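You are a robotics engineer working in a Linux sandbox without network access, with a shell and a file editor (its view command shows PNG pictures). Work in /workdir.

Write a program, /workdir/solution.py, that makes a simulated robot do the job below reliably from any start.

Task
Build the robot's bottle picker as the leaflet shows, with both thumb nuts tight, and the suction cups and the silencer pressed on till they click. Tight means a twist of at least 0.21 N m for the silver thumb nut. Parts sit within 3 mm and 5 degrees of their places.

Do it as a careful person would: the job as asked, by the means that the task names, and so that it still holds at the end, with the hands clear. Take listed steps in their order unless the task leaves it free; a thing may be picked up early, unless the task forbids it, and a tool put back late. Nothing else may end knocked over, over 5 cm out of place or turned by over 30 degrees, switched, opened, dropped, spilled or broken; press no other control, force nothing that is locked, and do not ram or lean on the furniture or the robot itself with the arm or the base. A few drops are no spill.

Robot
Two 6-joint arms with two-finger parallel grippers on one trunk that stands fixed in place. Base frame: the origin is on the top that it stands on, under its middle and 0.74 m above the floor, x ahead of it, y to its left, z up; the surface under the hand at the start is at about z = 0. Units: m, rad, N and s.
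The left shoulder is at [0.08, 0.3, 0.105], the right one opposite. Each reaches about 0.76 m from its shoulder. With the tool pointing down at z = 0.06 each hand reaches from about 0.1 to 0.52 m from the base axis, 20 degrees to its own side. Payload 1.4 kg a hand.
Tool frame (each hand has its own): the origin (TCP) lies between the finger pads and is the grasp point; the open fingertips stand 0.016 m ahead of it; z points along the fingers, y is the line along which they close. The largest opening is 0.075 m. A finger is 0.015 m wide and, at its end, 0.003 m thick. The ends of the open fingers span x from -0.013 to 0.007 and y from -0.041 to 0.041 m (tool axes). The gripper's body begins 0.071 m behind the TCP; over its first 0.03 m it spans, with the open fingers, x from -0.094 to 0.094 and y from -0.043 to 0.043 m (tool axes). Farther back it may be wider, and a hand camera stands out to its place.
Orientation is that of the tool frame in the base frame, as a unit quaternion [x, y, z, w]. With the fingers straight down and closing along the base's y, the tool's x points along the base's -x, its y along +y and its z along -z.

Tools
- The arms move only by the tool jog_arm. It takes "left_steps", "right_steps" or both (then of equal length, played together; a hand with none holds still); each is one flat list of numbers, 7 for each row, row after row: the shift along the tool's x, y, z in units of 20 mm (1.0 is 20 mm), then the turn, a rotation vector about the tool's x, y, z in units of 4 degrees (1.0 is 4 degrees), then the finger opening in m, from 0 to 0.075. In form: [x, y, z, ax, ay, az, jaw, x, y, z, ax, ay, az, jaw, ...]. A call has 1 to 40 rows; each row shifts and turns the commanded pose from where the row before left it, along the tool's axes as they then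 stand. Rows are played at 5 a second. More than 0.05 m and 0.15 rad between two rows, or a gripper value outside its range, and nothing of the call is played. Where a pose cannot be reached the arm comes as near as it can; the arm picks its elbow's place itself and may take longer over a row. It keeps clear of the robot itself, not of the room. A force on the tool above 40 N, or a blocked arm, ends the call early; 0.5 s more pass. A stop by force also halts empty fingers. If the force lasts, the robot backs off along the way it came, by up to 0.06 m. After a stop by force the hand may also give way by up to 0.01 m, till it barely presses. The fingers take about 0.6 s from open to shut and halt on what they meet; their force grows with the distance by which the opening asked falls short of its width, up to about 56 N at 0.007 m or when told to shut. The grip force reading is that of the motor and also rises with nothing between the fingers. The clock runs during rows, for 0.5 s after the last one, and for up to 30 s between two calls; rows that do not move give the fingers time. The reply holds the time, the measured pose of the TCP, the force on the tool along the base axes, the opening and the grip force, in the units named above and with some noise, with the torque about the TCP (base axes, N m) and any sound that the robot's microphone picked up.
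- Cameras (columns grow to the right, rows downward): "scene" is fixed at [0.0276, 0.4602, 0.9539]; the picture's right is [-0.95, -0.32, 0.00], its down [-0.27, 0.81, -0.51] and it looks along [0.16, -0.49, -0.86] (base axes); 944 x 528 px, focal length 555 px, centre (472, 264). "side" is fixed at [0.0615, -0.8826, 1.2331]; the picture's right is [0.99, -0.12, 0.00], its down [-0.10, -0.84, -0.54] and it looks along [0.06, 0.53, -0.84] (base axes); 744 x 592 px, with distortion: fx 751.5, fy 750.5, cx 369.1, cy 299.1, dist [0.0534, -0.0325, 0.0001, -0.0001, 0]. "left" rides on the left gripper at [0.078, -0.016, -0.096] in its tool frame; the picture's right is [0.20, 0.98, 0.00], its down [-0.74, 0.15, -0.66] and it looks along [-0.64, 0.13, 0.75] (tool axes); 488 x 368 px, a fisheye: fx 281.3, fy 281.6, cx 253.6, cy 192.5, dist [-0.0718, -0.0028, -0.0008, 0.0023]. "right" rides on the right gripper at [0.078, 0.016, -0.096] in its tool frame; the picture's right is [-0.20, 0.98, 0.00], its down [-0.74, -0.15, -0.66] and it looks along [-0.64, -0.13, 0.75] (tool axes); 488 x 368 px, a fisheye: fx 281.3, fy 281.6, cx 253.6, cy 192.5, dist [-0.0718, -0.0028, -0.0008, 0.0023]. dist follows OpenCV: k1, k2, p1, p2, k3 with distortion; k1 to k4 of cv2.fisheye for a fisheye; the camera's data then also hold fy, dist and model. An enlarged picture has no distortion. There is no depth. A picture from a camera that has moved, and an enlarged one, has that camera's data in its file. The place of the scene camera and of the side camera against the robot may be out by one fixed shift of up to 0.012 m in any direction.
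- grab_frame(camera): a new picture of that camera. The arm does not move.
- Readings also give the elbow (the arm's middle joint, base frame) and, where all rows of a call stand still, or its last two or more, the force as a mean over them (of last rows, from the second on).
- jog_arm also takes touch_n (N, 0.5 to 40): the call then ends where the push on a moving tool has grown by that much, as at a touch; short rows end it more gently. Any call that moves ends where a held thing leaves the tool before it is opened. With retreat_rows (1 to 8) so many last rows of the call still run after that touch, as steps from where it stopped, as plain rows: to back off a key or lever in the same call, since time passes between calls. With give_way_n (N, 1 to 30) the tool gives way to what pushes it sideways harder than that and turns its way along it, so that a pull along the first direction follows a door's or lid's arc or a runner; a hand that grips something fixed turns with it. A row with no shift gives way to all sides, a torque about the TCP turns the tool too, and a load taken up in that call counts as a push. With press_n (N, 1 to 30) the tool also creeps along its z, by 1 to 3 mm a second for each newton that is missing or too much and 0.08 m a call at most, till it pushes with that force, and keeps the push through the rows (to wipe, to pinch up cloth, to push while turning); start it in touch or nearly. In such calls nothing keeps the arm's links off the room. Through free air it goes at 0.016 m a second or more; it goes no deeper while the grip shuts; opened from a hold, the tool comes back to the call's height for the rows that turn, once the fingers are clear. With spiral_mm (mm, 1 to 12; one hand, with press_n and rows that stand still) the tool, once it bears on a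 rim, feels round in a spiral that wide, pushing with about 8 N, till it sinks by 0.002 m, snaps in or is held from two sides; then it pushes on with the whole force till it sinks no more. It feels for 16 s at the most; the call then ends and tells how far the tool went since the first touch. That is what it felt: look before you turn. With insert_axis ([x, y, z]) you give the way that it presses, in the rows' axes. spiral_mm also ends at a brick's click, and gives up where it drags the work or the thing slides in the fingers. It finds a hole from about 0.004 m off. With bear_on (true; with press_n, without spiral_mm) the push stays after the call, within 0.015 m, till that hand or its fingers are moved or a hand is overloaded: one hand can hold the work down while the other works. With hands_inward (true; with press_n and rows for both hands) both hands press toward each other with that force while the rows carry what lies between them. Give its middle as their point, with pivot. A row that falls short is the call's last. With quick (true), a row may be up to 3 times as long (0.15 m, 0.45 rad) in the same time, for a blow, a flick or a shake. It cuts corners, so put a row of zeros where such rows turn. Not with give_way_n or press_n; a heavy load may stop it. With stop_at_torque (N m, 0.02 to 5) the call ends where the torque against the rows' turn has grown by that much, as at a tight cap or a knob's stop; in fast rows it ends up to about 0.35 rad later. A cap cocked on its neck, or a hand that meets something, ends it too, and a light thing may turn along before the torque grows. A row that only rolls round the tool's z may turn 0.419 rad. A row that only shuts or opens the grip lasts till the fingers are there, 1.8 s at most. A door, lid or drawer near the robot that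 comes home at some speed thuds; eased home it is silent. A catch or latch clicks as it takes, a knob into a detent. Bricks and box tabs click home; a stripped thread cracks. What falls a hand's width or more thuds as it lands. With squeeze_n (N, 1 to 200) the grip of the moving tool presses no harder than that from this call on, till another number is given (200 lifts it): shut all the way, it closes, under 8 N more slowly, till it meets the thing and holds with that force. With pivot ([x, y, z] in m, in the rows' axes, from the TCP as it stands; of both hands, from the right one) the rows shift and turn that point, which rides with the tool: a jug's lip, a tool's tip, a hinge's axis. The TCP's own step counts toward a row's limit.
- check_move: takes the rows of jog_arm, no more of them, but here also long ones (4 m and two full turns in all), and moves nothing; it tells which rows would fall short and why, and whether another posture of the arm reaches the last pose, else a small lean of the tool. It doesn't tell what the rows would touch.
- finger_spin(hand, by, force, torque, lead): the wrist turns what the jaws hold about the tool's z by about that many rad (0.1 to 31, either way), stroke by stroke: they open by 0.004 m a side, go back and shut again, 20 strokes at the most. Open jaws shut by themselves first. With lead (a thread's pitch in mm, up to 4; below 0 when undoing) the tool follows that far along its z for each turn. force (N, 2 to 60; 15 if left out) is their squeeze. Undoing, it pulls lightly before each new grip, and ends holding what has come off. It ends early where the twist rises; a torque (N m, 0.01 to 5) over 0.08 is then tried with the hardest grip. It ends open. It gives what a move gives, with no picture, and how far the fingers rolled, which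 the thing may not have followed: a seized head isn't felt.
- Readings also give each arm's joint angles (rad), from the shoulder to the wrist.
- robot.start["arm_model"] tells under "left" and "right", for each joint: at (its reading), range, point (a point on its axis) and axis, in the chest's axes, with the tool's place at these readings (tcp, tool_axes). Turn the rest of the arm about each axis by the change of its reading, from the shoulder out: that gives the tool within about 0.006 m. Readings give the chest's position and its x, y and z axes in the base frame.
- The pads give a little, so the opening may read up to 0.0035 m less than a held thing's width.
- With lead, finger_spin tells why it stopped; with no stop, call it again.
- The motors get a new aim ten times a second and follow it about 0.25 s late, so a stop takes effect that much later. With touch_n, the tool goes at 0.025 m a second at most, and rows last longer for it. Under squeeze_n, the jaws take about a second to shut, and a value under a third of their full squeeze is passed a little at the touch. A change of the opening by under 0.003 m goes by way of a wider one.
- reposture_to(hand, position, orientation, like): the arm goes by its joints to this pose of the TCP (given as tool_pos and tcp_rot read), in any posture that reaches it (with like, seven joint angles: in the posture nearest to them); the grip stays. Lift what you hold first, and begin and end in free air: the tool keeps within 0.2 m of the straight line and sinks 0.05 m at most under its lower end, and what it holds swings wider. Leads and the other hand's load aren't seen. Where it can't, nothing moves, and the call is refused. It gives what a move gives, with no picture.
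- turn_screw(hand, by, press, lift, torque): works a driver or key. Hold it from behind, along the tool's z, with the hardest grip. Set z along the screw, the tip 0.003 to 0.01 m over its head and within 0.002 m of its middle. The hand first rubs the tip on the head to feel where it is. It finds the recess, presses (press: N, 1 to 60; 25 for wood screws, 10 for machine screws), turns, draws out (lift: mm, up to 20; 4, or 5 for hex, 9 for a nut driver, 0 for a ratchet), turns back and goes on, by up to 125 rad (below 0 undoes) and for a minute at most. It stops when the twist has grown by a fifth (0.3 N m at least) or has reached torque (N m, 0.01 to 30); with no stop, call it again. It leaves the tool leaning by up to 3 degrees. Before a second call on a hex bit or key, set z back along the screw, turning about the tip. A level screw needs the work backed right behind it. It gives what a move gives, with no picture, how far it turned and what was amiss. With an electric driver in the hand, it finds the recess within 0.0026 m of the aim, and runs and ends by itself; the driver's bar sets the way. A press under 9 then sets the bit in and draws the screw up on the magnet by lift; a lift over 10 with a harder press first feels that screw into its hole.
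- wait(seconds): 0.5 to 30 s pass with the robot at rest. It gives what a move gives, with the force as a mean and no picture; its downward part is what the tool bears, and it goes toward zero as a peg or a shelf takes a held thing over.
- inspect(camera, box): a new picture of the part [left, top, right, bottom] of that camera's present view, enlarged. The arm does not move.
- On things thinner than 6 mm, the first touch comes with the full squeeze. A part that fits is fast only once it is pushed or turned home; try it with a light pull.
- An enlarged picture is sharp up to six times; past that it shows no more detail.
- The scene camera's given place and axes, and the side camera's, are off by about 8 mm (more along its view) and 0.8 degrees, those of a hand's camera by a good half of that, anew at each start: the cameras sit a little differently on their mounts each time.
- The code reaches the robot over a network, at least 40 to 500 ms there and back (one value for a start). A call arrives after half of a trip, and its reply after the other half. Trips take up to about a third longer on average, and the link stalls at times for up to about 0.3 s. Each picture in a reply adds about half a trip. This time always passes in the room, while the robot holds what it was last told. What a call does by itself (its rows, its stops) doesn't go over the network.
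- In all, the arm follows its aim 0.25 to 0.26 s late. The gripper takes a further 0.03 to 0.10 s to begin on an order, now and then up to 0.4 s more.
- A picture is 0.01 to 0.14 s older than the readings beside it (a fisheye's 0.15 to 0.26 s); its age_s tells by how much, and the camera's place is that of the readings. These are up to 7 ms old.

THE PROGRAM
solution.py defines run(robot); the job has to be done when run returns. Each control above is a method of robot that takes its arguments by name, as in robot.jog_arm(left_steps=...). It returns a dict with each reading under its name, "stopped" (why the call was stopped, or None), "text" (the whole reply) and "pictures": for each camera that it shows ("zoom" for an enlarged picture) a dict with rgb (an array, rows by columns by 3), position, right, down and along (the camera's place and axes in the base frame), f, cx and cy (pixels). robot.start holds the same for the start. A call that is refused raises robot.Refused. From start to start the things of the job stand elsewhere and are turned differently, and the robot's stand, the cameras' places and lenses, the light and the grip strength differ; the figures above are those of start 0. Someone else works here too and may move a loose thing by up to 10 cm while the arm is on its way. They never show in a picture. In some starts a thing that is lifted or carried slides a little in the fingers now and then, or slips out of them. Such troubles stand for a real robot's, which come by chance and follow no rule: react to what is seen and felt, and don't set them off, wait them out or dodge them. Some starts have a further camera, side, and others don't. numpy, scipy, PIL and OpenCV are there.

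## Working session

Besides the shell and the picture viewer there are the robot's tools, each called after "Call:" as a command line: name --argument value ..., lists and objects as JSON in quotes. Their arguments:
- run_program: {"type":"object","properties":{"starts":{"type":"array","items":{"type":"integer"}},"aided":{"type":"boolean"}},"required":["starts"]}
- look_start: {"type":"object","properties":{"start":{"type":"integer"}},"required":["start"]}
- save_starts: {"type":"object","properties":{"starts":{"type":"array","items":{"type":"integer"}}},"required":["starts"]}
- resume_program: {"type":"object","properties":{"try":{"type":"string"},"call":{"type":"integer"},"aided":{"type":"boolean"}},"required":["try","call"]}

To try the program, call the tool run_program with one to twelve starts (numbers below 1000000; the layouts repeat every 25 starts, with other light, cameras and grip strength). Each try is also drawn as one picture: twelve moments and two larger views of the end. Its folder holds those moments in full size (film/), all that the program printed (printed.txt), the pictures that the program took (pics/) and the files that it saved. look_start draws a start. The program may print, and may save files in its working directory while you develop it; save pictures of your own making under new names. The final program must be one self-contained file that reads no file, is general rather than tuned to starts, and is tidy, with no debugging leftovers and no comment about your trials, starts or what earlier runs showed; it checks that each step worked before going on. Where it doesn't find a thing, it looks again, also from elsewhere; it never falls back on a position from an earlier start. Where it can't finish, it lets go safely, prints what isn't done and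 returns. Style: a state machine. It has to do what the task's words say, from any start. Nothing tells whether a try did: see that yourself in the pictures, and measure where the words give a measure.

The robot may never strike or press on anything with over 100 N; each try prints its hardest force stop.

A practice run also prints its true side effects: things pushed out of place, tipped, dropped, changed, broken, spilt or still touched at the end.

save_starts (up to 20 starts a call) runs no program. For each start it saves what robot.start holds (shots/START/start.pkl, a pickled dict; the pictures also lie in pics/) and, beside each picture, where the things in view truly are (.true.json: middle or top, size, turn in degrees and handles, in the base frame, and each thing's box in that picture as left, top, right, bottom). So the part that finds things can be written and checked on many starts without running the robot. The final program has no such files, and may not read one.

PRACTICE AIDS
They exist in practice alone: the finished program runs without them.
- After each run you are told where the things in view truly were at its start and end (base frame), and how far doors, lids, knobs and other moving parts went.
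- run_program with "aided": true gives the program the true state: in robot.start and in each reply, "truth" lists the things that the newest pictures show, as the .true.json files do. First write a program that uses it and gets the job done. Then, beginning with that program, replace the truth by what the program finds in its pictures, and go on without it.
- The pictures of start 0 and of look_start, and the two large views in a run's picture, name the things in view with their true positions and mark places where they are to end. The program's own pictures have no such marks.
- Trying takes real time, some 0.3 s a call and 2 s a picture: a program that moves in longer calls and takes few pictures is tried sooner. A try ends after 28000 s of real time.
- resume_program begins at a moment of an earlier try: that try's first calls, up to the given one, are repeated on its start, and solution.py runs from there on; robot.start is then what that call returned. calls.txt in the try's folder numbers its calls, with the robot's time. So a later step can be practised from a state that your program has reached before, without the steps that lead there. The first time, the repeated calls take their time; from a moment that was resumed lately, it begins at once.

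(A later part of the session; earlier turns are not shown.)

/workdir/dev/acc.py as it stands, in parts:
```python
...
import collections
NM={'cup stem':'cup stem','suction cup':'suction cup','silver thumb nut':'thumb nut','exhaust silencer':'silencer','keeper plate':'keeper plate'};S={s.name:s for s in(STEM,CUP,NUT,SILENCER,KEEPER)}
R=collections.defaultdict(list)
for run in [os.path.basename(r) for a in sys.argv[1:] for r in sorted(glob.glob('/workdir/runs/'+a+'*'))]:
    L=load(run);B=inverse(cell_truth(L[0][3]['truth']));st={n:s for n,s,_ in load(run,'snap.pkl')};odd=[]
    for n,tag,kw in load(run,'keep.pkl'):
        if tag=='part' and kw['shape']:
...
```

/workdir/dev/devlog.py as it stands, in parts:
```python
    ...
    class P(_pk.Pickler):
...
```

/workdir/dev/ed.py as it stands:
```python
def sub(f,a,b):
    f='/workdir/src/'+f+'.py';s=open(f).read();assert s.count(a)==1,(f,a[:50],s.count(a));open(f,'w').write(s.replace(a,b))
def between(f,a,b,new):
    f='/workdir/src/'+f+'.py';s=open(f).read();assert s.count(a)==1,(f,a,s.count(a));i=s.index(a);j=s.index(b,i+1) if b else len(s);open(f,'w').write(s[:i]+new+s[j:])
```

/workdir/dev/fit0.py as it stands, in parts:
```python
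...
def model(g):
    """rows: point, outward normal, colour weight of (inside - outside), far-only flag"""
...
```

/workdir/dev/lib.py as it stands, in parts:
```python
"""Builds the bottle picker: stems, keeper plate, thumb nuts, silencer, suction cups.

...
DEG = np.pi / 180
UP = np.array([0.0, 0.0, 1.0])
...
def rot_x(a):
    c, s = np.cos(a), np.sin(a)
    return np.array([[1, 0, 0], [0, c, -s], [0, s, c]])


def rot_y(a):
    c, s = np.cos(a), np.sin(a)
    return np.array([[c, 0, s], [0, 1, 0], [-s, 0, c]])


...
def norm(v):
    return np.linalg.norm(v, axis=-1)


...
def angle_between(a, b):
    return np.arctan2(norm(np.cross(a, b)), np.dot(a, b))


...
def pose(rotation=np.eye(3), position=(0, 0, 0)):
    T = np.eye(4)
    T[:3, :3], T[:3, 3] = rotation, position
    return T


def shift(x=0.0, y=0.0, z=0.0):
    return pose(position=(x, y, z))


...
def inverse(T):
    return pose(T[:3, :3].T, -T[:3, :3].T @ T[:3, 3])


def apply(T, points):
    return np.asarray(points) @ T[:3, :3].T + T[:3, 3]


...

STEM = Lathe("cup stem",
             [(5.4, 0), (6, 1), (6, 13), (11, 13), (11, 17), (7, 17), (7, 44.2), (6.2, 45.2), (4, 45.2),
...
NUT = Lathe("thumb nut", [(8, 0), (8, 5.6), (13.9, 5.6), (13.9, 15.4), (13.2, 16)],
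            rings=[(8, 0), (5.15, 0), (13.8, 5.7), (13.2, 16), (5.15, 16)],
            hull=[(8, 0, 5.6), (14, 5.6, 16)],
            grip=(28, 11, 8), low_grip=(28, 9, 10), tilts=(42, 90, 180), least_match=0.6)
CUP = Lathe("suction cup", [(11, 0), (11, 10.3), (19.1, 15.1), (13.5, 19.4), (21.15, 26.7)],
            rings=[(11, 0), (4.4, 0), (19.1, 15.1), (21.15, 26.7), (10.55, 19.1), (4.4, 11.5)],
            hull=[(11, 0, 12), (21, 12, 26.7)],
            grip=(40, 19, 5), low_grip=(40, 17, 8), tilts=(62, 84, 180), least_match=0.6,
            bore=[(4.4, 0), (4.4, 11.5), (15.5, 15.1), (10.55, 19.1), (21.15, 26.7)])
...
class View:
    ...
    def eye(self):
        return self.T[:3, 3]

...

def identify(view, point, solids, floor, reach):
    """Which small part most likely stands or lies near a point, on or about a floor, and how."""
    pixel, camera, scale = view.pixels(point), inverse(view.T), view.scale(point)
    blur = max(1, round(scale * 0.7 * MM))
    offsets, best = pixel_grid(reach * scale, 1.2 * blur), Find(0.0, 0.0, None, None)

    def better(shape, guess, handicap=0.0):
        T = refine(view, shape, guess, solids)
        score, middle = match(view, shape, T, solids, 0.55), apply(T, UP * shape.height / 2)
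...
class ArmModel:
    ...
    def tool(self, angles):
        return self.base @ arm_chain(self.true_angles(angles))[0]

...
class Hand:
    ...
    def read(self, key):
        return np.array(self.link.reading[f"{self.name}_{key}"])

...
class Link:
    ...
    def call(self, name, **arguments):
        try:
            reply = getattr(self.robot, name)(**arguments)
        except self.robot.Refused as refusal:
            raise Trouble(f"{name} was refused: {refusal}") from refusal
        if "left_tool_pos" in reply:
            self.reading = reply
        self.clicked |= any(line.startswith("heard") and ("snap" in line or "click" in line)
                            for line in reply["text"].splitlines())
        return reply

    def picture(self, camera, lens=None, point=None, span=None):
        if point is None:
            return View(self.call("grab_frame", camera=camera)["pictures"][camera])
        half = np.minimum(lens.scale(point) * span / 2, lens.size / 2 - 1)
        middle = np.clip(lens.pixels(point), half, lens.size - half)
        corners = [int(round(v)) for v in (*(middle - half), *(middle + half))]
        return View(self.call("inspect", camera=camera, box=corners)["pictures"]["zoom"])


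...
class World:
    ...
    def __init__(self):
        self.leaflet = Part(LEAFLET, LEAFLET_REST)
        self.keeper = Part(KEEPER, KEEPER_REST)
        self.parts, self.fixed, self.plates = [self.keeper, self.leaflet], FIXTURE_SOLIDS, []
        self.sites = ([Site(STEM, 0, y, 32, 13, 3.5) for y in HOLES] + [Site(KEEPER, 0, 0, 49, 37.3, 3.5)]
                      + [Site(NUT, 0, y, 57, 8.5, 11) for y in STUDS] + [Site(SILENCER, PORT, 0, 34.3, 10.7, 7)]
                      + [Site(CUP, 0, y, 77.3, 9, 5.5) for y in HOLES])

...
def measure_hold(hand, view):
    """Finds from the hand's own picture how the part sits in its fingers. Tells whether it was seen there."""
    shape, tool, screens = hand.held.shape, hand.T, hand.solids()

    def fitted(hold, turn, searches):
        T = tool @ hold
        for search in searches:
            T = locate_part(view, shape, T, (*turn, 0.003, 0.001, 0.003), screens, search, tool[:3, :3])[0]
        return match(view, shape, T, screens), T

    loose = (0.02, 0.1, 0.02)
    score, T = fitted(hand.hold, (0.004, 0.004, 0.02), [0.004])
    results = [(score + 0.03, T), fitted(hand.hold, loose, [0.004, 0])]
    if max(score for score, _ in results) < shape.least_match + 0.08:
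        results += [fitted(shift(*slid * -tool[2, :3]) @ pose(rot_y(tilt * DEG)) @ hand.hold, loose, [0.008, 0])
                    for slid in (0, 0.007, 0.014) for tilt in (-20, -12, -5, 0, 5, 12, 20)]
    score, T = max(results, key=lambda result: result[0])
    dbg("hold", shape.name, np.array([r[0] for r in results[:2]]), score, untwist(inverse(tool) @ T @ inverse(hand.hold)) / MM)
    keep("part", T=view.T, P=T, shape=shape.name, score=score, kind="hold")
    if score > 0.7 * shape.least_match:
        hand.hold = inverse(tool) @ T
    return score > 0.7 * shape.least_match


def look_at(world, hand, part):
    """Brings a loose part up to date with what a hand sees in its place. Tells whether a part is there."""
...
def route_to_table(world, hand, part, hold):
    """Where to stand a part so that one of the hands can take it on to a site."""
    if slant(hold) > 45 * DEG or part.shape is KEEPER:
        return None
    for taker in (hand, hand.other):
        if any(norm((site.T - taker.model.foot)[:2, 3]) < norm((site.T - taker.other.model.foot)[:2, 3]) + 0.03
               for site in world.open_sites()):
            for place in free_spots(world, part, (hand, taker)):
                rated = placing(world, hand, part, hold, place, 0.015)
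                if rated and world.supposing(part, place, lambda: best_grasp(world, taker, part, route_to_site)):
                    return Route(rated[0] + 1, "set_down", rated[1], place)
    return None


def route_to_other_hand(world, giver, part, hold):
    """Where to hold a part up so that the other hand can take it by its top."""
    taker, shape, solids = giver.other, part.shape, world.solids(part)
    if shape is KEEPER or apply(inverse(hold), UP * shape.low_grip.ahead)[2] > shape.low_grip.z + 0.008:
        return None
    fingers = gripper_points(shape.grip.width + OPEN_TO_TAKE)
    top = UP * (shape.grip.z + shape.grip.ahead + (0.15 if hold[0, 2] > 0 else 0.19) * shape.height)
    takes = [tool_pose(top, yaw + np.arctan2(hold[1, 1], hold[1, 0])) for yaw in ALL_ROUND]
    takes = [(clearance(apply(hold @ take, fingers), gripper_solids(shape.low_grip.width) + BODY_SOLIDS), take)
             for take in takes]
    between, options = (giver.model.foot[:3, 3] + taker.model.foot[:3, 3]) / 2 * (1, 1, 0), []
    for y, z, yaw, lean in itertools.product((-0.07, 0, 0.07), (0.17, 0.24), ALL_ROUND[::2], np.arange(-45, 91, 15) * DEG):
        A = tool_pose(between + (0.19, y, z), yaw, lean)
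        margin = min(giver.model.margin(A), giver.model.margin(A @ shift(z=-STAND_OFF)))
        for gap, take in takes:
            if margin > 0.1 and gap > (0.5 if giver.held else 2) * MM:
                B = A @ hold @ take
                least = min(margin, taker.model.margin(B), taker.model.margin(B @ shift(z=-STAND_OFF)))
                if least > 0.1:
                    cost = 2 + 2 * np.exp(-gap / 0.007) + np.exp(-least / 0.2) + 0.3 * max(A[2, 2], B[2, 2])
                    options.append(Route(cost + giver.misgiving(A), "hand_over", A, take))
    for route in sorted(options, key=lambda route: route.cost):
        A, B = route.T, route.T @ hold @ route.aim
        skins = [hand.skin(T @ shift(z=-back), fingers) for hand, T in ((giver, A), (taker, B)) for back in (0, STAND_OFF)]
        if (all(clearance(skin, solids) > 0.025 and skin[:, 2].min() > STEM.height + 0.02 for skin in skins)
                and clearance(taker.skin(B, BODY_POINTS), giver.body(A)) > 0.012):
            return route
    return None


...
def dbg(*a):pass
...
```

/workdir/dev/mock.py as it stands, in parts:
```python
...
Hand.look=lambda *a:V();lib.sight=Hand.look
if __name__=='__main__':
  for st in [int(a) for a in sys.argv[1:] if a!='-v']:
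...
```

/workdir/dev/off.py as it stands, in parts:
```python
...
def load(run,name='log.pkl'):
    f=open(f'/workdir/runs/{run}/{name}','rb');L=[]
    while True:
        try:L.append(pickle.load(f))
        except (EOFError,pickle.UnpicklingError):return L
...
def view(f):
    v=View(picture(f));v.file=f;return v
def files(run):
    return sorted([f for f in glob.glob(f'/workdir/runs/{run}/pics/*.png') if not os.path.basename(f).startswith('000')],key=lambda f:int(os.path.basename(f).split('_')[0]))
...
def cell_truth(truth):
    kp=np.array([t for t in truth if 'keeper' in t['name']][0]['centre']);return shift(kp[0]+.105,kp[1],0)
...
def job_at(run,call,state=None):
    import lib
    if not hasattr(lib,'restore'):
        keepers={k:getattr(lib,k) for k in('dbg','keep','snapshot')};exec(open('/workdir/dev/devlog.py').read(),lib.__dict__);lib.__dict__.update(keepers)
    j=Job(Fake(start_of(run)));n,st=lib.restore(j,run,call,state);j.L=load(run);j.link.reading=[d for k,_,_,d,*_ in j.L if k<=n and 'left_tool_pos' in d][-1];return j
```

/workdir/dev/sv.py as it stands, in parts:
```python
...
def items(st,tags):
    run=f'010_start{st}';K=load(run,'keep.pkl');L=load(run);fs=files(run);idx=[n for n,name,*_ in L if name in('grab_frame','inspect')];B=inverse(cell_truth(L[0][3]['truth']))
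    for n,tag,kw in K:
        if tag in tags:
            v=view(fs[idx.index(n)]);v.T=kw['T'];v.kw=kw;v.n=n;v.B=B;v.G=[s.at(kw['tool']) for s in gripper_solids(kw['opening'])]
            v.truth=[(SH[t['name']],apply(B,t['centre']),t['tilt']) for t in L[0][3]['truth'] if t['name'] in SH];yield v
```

```bash
cd /workdir && cat > /tmp/e1.py <<'EOF'
exec(open('/workdir/dev/ed.py').read())
sub('e_world','57, 8.5, 11)','57, 8.5, 8.5)')
between('e_world','    loose = (0.02, 0.1, 0.02)','    dbg("hold"','''    score, T = fitted(hand.hold, (0.004, 0.004, 0.02), [0.004])
    results = [(score + 0.03, T), fitted(hand.hold, (0.02, 0.1, 0.02), [0.004, 0])]
    if max(score for score, _ in results) < shape.least_match + 0.1:
        askew = [rot_y(tilt * DEG) for tilt in (-20, -12, -5, 0, 5, 12, 20)]
        askew += [rot_x(a * DEG) @ rot_y(b * DEG) for a in (-20, 20) for b in (-12, 0, 12) if shape in (CUP, NUT)]
        for slid, rotation in itertools.product((0, 0.007, 0.014), askew):
            score, T = fitted(shift(*slid * -tool[2, :3]) @ pose(rotation) @ hand.hold,
                              (0.1 if shape in (CUP, NUT) else 0.02, 0.1, 0.02), [0.008, 0])
            results.append((score - 0.03, T))
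    score, T = max(results, key=lambda result: result[0])
''')
sub('b_shapes','tilts=(62, 84, 180), least_match=0.6,','tilts=(62, 84, 180), least_match=0.68,')
EOF
python3 /tmp/e1.py && python3 dev/build.py lib; cd dev; cat > replay.py <<'EOF'
"""replay.py hold|look runs...: runs the present code on the logged pictures"""
from off import *
import lib,collections
NM={'cup stem':'cup stem','suction cup':'suction cup','silver thumb nut':'thumb nut','exhaust silencer':'silencer','keeper plate':'keeper plate'}
def events(run,kinds,states):
    LL=load(run);L={x[0]:x for x in LL};S=[(n,s) for n,s,_ in load(run,'snap.pkl')];fs=files(run);idx=[n for n,name,*_ in LL if name in('grab_frame','inspect')]
    B=inverse(cell_truth(L[0][3]['truth'])) if 'truth' in L[0][3] else None;done=set()
    for n,tag,kw in load(run,'keep.pkl'):
        n0,s=[x for x in S if x[0]<n][-1]
        if kw.get('kind') in kinds and s in states and n not in done:
            done.add(n);j=job_at(run,n0,s);j.link.reading=[d for k,_,_,d,*_ in LL if k<=n and 'left_tool_pos' in d][-1]
            h=[h for h in j.hands if h.name==L[n][2]['camera']][0];v=view(fs[idx.index(n)]);v.T=kw['T'];h.trim=np.eye(4);h.trim=v.T@inverse(h.T@h.model.mount)
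            def err(sh,P,n=n):
                m=apply(P,UP*sh.height/2);return min((((apply(B,t['centre'])-m)*1e3,angle_between(P[:3,2],UP)/DEG-t['tilt']) for t in L[n][3].get('truth',[]) if NM.get(t['name'])==sh.name),key=lambda x:norm(x[0]),default=(np.ones(3)*99,0))
            yield n,j,h,v,kw,err
if __name__=='__main__':
  R=collections.defaultdict(list);got={};lib.keep=lambda tag,**k:got.update({k.get('kind'):k})
  for run in [os.path.basename(r) for a in sys.argv[2:] for r in sorted(glob.glob('/workdir/runs/'+a+('*' if '_' not in a else '')))]:
    if sys.argv[1]=='hold':
        for n,j,h,v,kw,err in events(run,('hold',),('align','set_down','hand_over')):
            sh=h.held.shape;t=time.time();measure_hold(h,v);e,a=err(sh,got['hold']['P']);e0,a0=err(sh,kw['P']);R[sh.name].append((got['hold']['score'],*(h.T[:3,:3].T@e),a,time.time()-t))
            if norm(e-e0)>.7 or abs(a)>3:print(run[4:],n,sh.name,'old %.2f'%kw['score'],e0.round(1),round(a0),'new %.2f'%got['hold']['score'],e.round(1),round(a))
    else:
        for n,j,h,v,kw,err in events(run,('identify','keeper','track'),('fetch',)):
            p=j.plan.part;sh=p.shape;t=time.time();ok=look_at(j.world,h,p);e,a=err(p.shape,p.T);et,_=err(sh,got['track']['P']);sc=got['track']['score']
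            if ok:R[sh.name].append((sc,*(h.T[:3,:3].T@e),a,time.time()-t))
            if not ok or norm(e)>3.5 or sc<sh.least_match:print(run[4:],n,sh.name,ok,'track %.2f'%sc,et.round(),'final',e.round(),round(a))
  for k,v in R.items():
    v=np.array(v);print(k,len(v),'mean',v.mean(0).round(2),'sd',v.std(0).round(2))
EOF
(OMP_NUM_THREADS=1 python3 replay.py hold 014 > /tmp/o1 2>&1 & OMP_NUM_THREADS=1 python3 replay.py look 014 > /tmp/o2 2>&1; wait); cat /tmp/o1 /tmp/o2
```

```text
start8 576 suction cup old 0.62 [ 1.  -1.1  1.9] -19 new 0.85 [ 0.4 -0.8  1.7] 0
start8 590 suction cup old 0.74 [ 1.5  0.1 -5. ] -18 new 0.88 [ 1.2 -0.2 -0.9] 0
start8 597 suction cup old 0.73 [-0.5 -1.1 -5.1] -20 new 0.88 [-0.7 -1.3 -1.1] -1
start8 604 suction cup old 0.70 [ 2.5  0.2 -5. ] -18 new 0.88 [ 2.6  0.3 -1.1] 0
start8 611 suction cup old 0.72 [-0.1 -0.6 -5.2] -20 new 0.88 [-0.2 -0.7 -1.4] -1
start8 619 suction cup old 0.71 [ 1.4 -0.1 -4.6] -20 new 0.88 [ 1.5 -0.  -0.7] 0
start8 626 suction cup old 0.69 [ 0.4 -0.9 -4.3] -20 new 0.88 [ 0.5 -0.8 -0.5] 0
start8 634 suction cup old 0.71 [-0.6 -1.  -4.3] -20 new 0.87 [-0.8 -1.  -0.4] 0
start8 642 suction cup old 0.70 [ 0.9 -0.7 -4.6] -20 new 0.89 [ 0.9 -0.7 -0.9] 0
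start8 649 suction cup old 0.71 [ 1.3 -0.6 -4.1] -20 new 0.89 [ 1.3 -0.8 -0.2] -1
start8 657 suction cup old 0.71 [ 0.9  0.5 -4.5] -19 new 0.89 [ 0.9  0.5 -0.7] 0
start8 664 suction cup old 0.68 [ 0.8 -1.1 -4.9] -20 new 0.88 [ 1.  -1.  -0.4] 0
start8 671 suction cup old 0.68 [ 2.  -0.4 -5.4] -20 new 0.89 [ 2.1 -0.3 -1.2] 0
start8 678 suction cup old 0.72 [ 0.5  0.1 -4.9] -19 new 0.86 [ 0.2  0.  -0.2] 0
cup stem 71 mean [ 0.75  0.73 -0.14 -0.18  0.13  0.11] sd [0.07 0.5  0.46 0.55 0.34 0.11]
keeper plate 10 mean [ 0.88 -0.18 -0.01 -0.56  0.22  0.06] sd [0.03 0.49 0.36 0.49 0.39 0.  ]
thumb nut 20 mean [ 0.68  0.23  0.08  0.3  -0.29  0.55] sd [0.05 0.94 0.54 0.61 0.65 0.31]
silencer 10 mean [ 0.73  0.64 -0.08 -0.79  0.42  0.18] sd [0.03 0.66 0.4  0.93 1.22 0.17]
suction cup 74 mean [ 0.86  0.64  0.07 -0.12 -0.03  0.3 ] sd [0.03 0.62 0.46 0.77 0.37 0.41]
Traceback (most recent call last):
  File "/workdir/dev/lib.py", line 1070, in call
    reply = getattr(self.robot, name)(**arguments)
            ~~~~~~~^^^^^^^^^^^^^^^^^^
AttributeError: 'Fake' object has no attribute 'inspect'

During handling of the above exception, another exception occurred:

Traceback (most recent call last):
  File "/workdir/dev/replay.py", line 25, in <module>
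    p=j.plan.part;sh=p.shape;t=time.time();ok=look_at(j.world,h,p);e,a=err(p.shape,p.T);et,_=err(sh,got['track']['P']);sc=got['track']['score']
                                              ~~~~~~~^^^^^^^^^^^^^
  File "/workdir/dev/lib.py", line 1399, in look_at
    view = sight(world, hand) if shape is KEEPER else hand.look(part.middle, 0.11)
                                                      ~~~~~~~~~^^^^^^^^^^^^^^^^^^^
  File "/workdir/dev/lib.py", line 1014, in look
    view = self.link.picture(self.name, self.lens, point, span)
  File "/workdir/dev/lib.py", line 1085, in picture
    return View(self.call("inspect", camera=camera, box=corners)["pictures"]["zoom"])
                ~~~~~~~~~^^^^^^^^^^^^^^^^^^^^^^^^^^^^^^^^^^^^^^^
  File "/workdir/dev/lib.py", line 1071, in call
    except self.robot.Refused as refusal:
           ^^^^^^^^^^^^^^^^^^
AttributeError: 'Fake' object has no attribute 'Refused'
```

```bash
cd /workdir && ls && wc -l src/*.py
```

```text
dev
exp
pics
runs
shots
solution.py
src
start0
  188 src/a_base.py
  213 src/b_shapes.py
  340 src/c_vision.py
  338 src/d_hand.py
  371 src/e_world.py
  177 src/f_plan.py
  406 src/g_job.py
 2033 total
```

```bash
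cd /workdir && cat src/a_base.py src/b_shapes.py
```

```text
"""Builds the bottle picker: stems, keeper plate, thumb nuts, silencer, suction cups.

Lengths are in metres unless a table is scaled by MM. Poses are 4x4 matrices in the cell frame: its
origin lies on the table under the middle of the manifold bar, x points to the leaflet, z up.
"""
import contextlib
import itertools
import re
from collections import namedtuple

import cv2
import numpy as np
from scipy.optimize import least_squares
from scipy.spatial import ConvexHull
from scipy.spatial.transform import Rotation

MM = 1e-3
DEG = np.pi / 180
UP = np.array([0.0, 0.0, 1.0])


# ------------------------------------------------------------------------------------------ geometry

def rot_x(a):
    c, s = np.cos(a), np.sin(a)
    return np.array([[1, 0, 0], [0, c, -s], [0, s, c]])


def rot_y(a):
    c, s = np.cos(a), np.sin(a)
    return np.array([[c, 0, s], [0, 1, 0], [-s, 0, c]])


def rot_z(a):
    c, s = np.cos(a), np.sin(a)
    return np.array([[c, -s, 0], [s, c, 0], [0, 0, 1]])


def rot_exp(vector):
    return cv2.Rodrigues(np.asarray(vector, float))[0]


def rot_log(matrix):
    return Rotation.from_matrix(matrix[:3, :3]).as_rotvec()


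def norm(v):
    return np.linalg.norm(v, axis=-1)


def unit(v):
    return v / (norm(v)[..., None] + 1e-12)


def angle_between(a, b):
    return np.arctan2(norm(np.cross(a, b)), np.dot(a, b))


def swing(a, b):
    """The smallest rotation that takes direction a to direction b."""
    axis = np.cross(a, b)
    if norm(axis) < 1e-9:
        axis = np.cross(a, [0.6, 0.8, 0.0])
    return rot_exp(unit(axis) * angle_between(a, b))


def pose(rotation=np.eye(3), position=(0, 0, 0)):
    T = np.eye(4)
    T[:3, :3], T[:3, 3] = rotation, position
    return T


def shift(x=0.0, y=0.0, z=0.0):
    return pose(position=(x, y, z))


def twist(x):
    """Pose from a rotation vector followed by a shift."""
    return pose(rot_exp(x[:3]), x[3:6])


def untwist(T):
    return np.r_[rot_log(T), T[:3, 3]]


def inverse(T):
    return pose(T[:3, :3].T, -T[:3, :3].T @ T[:3, 3])


def apply(T, points):
    return np.asarray(points) @ T[:3, :3].T + T[:3, 3]


def turned(T, rotation, about=None):
    """T rotated in the outer frame about a point, by default its own origin."""
    about = T[:3, 3] if about is None else about
    return pose(rotation, about - rotation @ about) @ T


def levelled(T):
    """T set upright on the table."""
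    return pose(swing(T[:3, 2], UP) @ T[:3, :3], T[:3, 3] * (1, 1, 0))


def blend(A, B, t):
    turn = rot_log(A[:3, :3].T @ B[:3, :3])
    return pose(A[:3, :3] @ rot_exp(turn * t), A[:3, 3] + t * (B[:3, 3] - A[:3, 3]))


def level_grid(xs, ys, spacing, z=0.0):
    return np.stack(np.meshgrid(np.arange(*xs, spacing), np.arange(*ys, spacing), z), -1).reshape(-1, 3)


class Solid:
    """A convex body, used for lines of sight and for clearances."""

    def __init__(self, corners, planes=None):
        self.corners = np.asarray(corners, float)
        if planes is None:
            planes = np.unique(ConvexHull(self.corners).equations.round(7), axis=0)
        self.planes = planes
        self.centre, self.low, self.high = self.corners.mean(0), self.corners.min(0), self.corners.max(0)
        self.radius = norm(self.corners - self.centre).max()

    def at(self, T):
        normals = self.planes[:, :3] @ T[:3, :3].T
        return Solid(apply(T, self.corners), np.c_[normals, self.planes[:, 3] - normals @ T[:3, 3]])

    def distance(self, points):
        return (points @ self.planes[:, :3].T + self.planes[:, 3]).max(-1)

    def top(self, spacing, inset=0.0):
        """A grid of points on the top of its bounding box."""
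        return level_grid(*zip(self.low[:2] + inset, self.high[:2] - inset), spacing, self.high[2])

    def hides(self, points, eye):
        outside = points @ self.planes[:, :3].T + self.planes[:, 3]
        rate = (eye - points) @ self.planes[:, :3].T + 1e-12
        crossing = -outside / rate
        enter = np.where(rate < 0, crossing, 0).max(-1)
        leave = np.where(rate > 0, crossing, 1).min(-1)
        return leave > np.maximum(enter, 0) + 1e-4


def box(xs, ys, zs):
    return Solid(np.array(list(itertools.product(xs, ys, zs))) * MM)


def rims(a, b, radius):
    """Points round both ends of a cylinder."""
    a, b = np.asarray(a, float), np.asarray(b, float)
    turns = np.arange(12) * np.pi / 6
    ring = radius * np.c_[np.cos(turns), np.sin(turns), 0 * turns] @ swing(UP, b - a).T
    return np.vstack([a + ring, b + ring])


def rod(a, b, radius):
    return Solid(rims(a, b, radius))


def lattice(xs, ys, zs, spacing):
    """Points on the faces of a box given in mm."""
    axes = [np.linspace(a, b, int((b - a) / spacing) + 2) for a, b in (xs, ys, zs)]
    points = np.array(list(itertools.product(*axes)))
    return points[((points == points.min(0)) | (points == points.max(0))).any(1)] * MM


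def hidden(points, eye, solids):
    """Which points the solids hide from the eye."""
    out = np.zeros(len(points), bool)
    if len(points):
        rays = unit(points - eye)
        for solid in solids:
            to = solid.centre - eye
            near = to @ to - np.maximum(rays @ to, 0) ** 2 < solid.radius ** 2
            if near.any():
                out[near] |= solid.hides(points[near], eye)
    return out


def clearance(points, solids):
    """The distance, up to 0.03, from points to the nearest solid."""
    gap, bounds = 0.03, np.maximum([solid.low for solid in solids] - points.max(0),
                                   points.min(0) - [solid.high for solid in solids]).max(1)
    for k in np.argsort(bounds):
        if bounds[k] < max(gap, 0):
            gap = min(gap, solids[k].distance(points).min())
    return gap
# ------------------------------------------------------------------------- shapes of parts and fixture
# An edge table has one row per sample: point (3), tangent (3), colour (3). The colour weights give a
# channel that is higher to the left of the tangent; zeros mean that any change of colour counts.

ANY = np.zeros(3)
LIGHT = np.ones(3) / 3
DARK = -LIGHT
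YELLOW = np.array([0.6, 0.4, -1.0])


def ring_edge(centre, radius, count, colour=ANY):
    a = np.arange(count) * 2 * np.pi / count
    points = (np.array(centre) + radius * np.c_[np.cos(a), np.sin(a), 0 * a]) * MM
    return np.c_[points, -np.sin(a), np.cos(a), 0 * a, np.tile(colour, (count, 1))]


def line_edge(a, b, count, colour=ANY):
    a, b = np.array(a) * MM, np.array(b) * MM
    t = (np.arange(count)[:, None] + 1) / (count + 1)
    return np.c_[a + t * (b - a), np.tile(np.r_[unit(b - a), colour], (count, 1))]


def border_edge(xs, ys, z, colour, spacing=9):
    corners = np.array([(xs[0], ys[0], z), (xs[1], ys[0], z), (xs[1], ys[1], z), (xs[0], ys[1], z)], float)
    return np.vstack([line_edge(a, b, int(norm(b - a) / spacing), colour)
                      for a, b in zip(corners, np.roll(corners, -1, 0))])


def far_side(border, eye):
    """The part of a top face's border that stands against the background."""
    return border[(np.cross(border[:, 3:6], UP) * unit(eye - border[:, :3])).sum(1) < -0.02]


def place_edges(T, edges):
    return np.c_[apply(T, edges[:, :3]), edges[:, 3:6] @ T[:3, :3].T, edges[:, 6:]]


# Where the pads meet a part: its width and height there, and how far that lies ahead of the TCP.
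Grip = namedtuple("Grip", "width z ahead")


class Lathe:
    """A turned part. Its frame has the origin in its foot and z along its axis; tables are (r, z) in mm.

    It is taken by `grip` when it stands and by `low_grip` when it lies at one of its `tilts`.
    A picture has to match its edges by `least_match` to show it.
    """

    def __init__(self, name, outer, rings, hull, grip, low_grip, tilts, least_match, bore=()):
        self.name, self.tilts, self.least_match = name, np.array(tilts) * DEG, least_match
        self.outer, self.bore = np.array(outer) * MM, np.reshape(bore, (-1, 2)) * MM
        self.radius, self.height = self.outer.max(0)
        self.grip, self.low_grip = Grip(*np.array(grip) * MM), Grip(*np.array(low_grip) * MM)
        self.rings = np.vstack([ring_edge((0, 0, z), r, int(14 + 2.5 * r)) for r, z in rings])
        self.solids = [rod(UP * low * MM, UP * high * MM, r * MM) for r, low, high in hull]
        self.points = np.vstack([solid.corners[::2] for solid in self.solids])
        self.flanks = np.array([(*(a + t * (b - a)), (b[0] - a[0]) / (b[1] - a[1]))
                                for a, b in zip(self.outer, self.outer[1:]) if b[1] - a[1] > 2.5 * MM
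                                for t in np.linspace(0, 1, int(norm(b - a) / (2 * MM)) + 2)[1:-1]])

    def resting(self, rotation):
        """The height of its middle when it lies on the table, turned by a rotation."""
        r, z = self.outer.T
        return (r * np.hypot(*rotation[:2, 2]) - (z - self.height / 2) * rotation[2, 2]).max()

    def edges(self, eye):
        """Rims and silhouette as seen from a point given in the part's frame."""
        r, z, slope = self.flanks.T
        cosine = (r + slope * (eye[2] - z)) / (np.hypot(eye[0], eye[1]) + 1e-9)
        r, z, slope, cosine = (v[abs(cosine) < 0.9] for v in (r, z, slope, cosine))
        tables = [self.rings]
        for side in (-1, 1):
            a = np.arctan2(eye[1], eye[0]) + side * np.arccos(cosine)
            out = np.c_[np.cos(a), np.sin(a)]
            tables.append(np.c_[out * r[:, None], z, unit(np.c_[out * slope[:, None], 1 + 0 * z]),
                                np.zeros((len(z), 3))])
        edges = np.vstack(tables)
        steps = np.linspace(0.6, 7.2, 30)[:, None] ** 2 * MM
        ray = edges[:, None, :3] + unit(eye - edges[:, None, :3]) * steps
        r, z = np.hypot(ray[..., 0], ray[..., 1]), ray[..., 2]
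        inside = r < np.interp(z, self.outer[:, 1], self.outer[:, 0], left=0, right=0) - 0.1 * MM
        if len(self.bore):
            hollow = r < np.interp(z, self.bore[:, 1], self.bore[:, 0]) + 0.1 * MM
            within = (z > 0) & (z < self.height)
            inside = np.where(hollow[:, :1], ~hollow & within, inside)
        return edges[~inside.any(1)]


STEM = Lathe("cup stem",
             [(5.4, 0), (6, 1), (6, 13), (11, 13), (11, 17), (7, 17), (7, 44.2), (6.2, 45.2), (4, 45.2),
              (4, 52.3), (2.8, 54.3)],
             rings=[(5.4, 0), (6, 5), (6, 7), (11, 13), (11, 17), (7, 17), (6.2, 45.2), (4, 45.2),
                    (2.8, 54.3), (1.75, 54.3)],
             hull=[(6, 0, 13), (11, 13, 17), (7, 17, 45), (4, 45, 54.3)],
             grip=(14, 31, 6), low_grip=(22, 15, 7), tilts=(98, 68), least_match=0.48)
SILENCER = Lathe("silencer",
                 [(4.2, 0), (5, 1), (5, 11), (9.3, 11), (9.3, 17.2), (8.9, 17.2), (8.9, 48), (7.25, 50.8)],
                 rings=[(4.2, 0), (9.3, 11.2), (8.9, 17.3), (7.25, 50.8)],
                 hull=[(5, 0, 11), (9.3, 11, 50.8)],
                 grip=(18, 30, 6), low_grip=(18, 19, 8), tilts=(90, 180), least_match=0.62)
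NUT = Lathe("thumb nut", [(8, 0), (8, 5.6), (13.9, 5.6), (13.9, 15.4), (13.2, 16)],
            rings=[(8, 0), (5.15, 0), (13.8, 5.7), (13.2, 16), (5.15, 16)],
            hull=[(8, 0, 5.6), (14, 5.6, 16)],
            grip=(28, 11, 8), low_grip=(28, 9, 10), tilts=(42, 90, 180), least_match=0.6)
CUP = Lathe("suction cup", [(11, 0), (11, 10.3), (19.1, 15.1), (13.5, 19.4), (21.15, 26.7)],
            rings=[(11, 0), (4.4, 0), (19.1, 15.1), (21.15, 26.7), (10.55, 19.1), (4.4, 11.5)],
            hull=[(11, 0, 12), (21, 12, 26.7)],
            grip=(40, 19, 5), low_grip=(40, 17, 8), tilts=(62, 84, 180), least_match=0.68,
            bore=[(4.4, 0), (4.4, 11.5), (15.5, 15.1), (10.55, 19.1), (21.15, 26.7)])
SMALL_PARTS = {STEM: 6, NUT: 2, SILENCER: 1, CUP: 6}

HOLES = (-125, -75, -25, 25, 75, 125)
STUDS = (-175, 175)
PORT = 60
BAR_TOP = 45


class Plate:
    """The keeper plate. Its frame has the origin in the middle of its underside and y along it."""
    name, grip, height, least_match = "keeper plate", Grip(40 * MM, 4 * MM, 9.5 * MM), 8 * MM, 0.5
    solids = [box((-19.7, 19.7), (-192.7, 192.7), (0, 7.7))]
    points = lattice((-20, 20), (-193, 193), (0, 8), 14)
    holes = np.vstack([ring_edge((0, y, 8), 7.7, 20, DARK) for y in HOLES]
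                      + [ring_edge((0, y, 8), 4.6, 12, DARK) for y in STUDS])
    border = border_edge((-20, 20), (-193, 193), 8, LIGHT)

    def edges(self, eye):
        return np.vstack([self.holes, far_side(self.border, eye)])


class Card:
    """The leaflet on its stand. Its frame has the origin in the middle of its lower edge and y along it."""
    name, height = "leaflet", 0.0
    corners = np.array([(0, -210, 3), (149, -210, 265), (149, 210, 265), (0, 210, 3)])
    solids = [Solid(np.array([(x, y, z) for x, z in ((-3, 0), (149, 268), (192, 0)) for y in (-212, 212)]) * MM)]
    border = np.vstack([line_edge(a, b, 40, LIGHT) for a, b in zip(corners, np.roll(corners, -1, 0))])

    def edges(self, eye):
        return self.border


KEEPER, LEAFLET = Plate(), Card()
KEEPER_REST = shift(-105 * MM, 0, 12 * MM)
LEAFLET_REST = shift(165 * MM, 0, 0)

FIXTURE_RINGS = np.vstack(
    [ring_edge((0, y, BAR_TOP), 6.05, 20, DARK) for y in HOLES]
    + [ring_edge((PORT, 0, BAR_TOP), 12, 24, YELLOW), ring_edge((PORT, 0, BAR_TOP), 6.1, 12, -YELLOW)]
    + [ring_edge((x, y, 18), 6.3, 12, DARK) for x in (-35, 15) for y in (270, 320, 370)])
FIXTURE_BORDERS = np.vstack([
    border_edge((-26, 26), (-194.7, 194.7), BAR_TOP, DARK), border_edge((26, 81.8), (-29.8, 29.8), BAR_TOP, DARK),
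    border_edge((-54.8, 54.8), (-74.7, 74.7), 7.5, YELLOW), border_edge((-55, 35), (250, 390), 18, LIGHT),
    border_edge((-133, -97), (312, 348), 15, LIGHT)])
FIXTURE_BORDERS = FIXTURE_BORDERS[box((24, 28), (-32, 32), (40, 50)).distance(FIXTURE_BORDERS[:, :3]) > 0]
FIXTURE_DECKS = [box((-25.7, 25.7), (-194.4, 194.4), (18, 44.7)), box((0, 81.5), (-29.5, 29.5), (18, 44.7)),
                 box((-54.5, 54.5), (-74.4, 74.4), (0, 7.2)), box((-54.7, 34.7), (250.3, 389.7), (0, 17.7)),
                 box((-132.7, -97.3), (312.3, 347.7), (0, 14.7))]
FIXTURE_SOLIDS = (
    FIXTURE_DECKS
    + [rod(UP * 7 * MM, UP * 18 * MM, 41 * MM), box((-22, 2), (230, 410), (0, 4)), box((-127, -103), (292, 368), (0, 4))]
    + [box((-135, -75), (y - 6, y + 6), (0, 11.7)) for y in (-149, 149)]
    + [rod((0, y * MM, 45 * MM), (0, y * MM, top * MM), r * MM) for y in STUDS for r, top in ((9.5, 49), (4, 66))])
TABLE = box((-400, 395), (-700, 700), (-20, 0))


def fixture_edges(eye):
    return np.vstack([FIXTURE_RINGS, far_side(FIXTURE_BORDERS, eye)])


# The gripper, in the tool frame. A finger's y counts from its pad; rows are (z, back x, front x, thickness).
FINGER = [(14, -5.5, 5.44, 2.82), (-13.5, -26, 5.69, 7.62), (-51, -62, 6.03, 23.17), (-71, -92, 6, 25)]
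FINGER_SOLIDS = {side: [Solid(np.array([(x, side * y, z + 1) for z, back, front, thick in pair
                                        for x in (back - 1, front + 1) for y in (0.3, thick + 1)]) * MM)
                        for pair in zip(FINGER, FINGER[1:])] for side in (-1, 1)}
PALM = box((-92, 8), (-50, 50), (-95, -62))
BODY = [((-97, 10), (-48, 48), (-104, -69)), ((20, 100), (-36, 36), (-125, -76)), ((-85, 0), (-40, 40), (-200, -104))]
BODY_SOLIDS = [box(*spans) for spans in BODY]
BODY_POINTS = np.vstack([lattice(*spans, 20) for spans in BODY])


def gripper_solids(opening):
    return [PALM] + [s.at(shift(y=side * opening / 2)) for side in (-1, 1) for s in FINGER_SOLIDS[side]]


FIST = Solid(np.vstack([solid.corners for solid in gripper_solids(0.03)]) + 0.006 * UP)


def finger_points():
    z, back, front, thick = np.transpose(FINGER[::-1])
    return np.array([(x, y, level) for level in (16, 11, 6, 0, -7, -14, -22, -31, -41, -51, -61, -71)
                     for x in np.linspace(np.interp(level, z, back), 6, 3 + (16 - level) // 11)
                     for y in (0, np.interp(level, z, thick))]) * MM


FINGER_POINTS = finger_points()


def fingers_points(opening):
    finger = FINGER_POINTS + (0, opening / 2, 0)
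    return np.vstack([finger, finger * (1, -1, 1)])


def gripper_points(opening):
    return np.vstack([fingers_points(opening), BODY_POINTS])


def finger_edges(opening):
    """The outline of both fingers as the hand's own camera sees it."""
    tip, knee, root = (np.array([front, thick + opening / 2 / MM, z]) for z, _, front, thick in FINGER[:3])
    mirror = np.array([1, -1, 1])
    spans = [(tip - (0, 1.7, 0), tip, 3), (tip, knee, 14), (knee, (knee + root) / 2, 12)]
    return np.vstack([line_edge(b, a, n, DARK) for a, b, n in spans]
                     + [line_edge(a * mirror, b * mirror, n, DARK) for a, b, n in spans])
```

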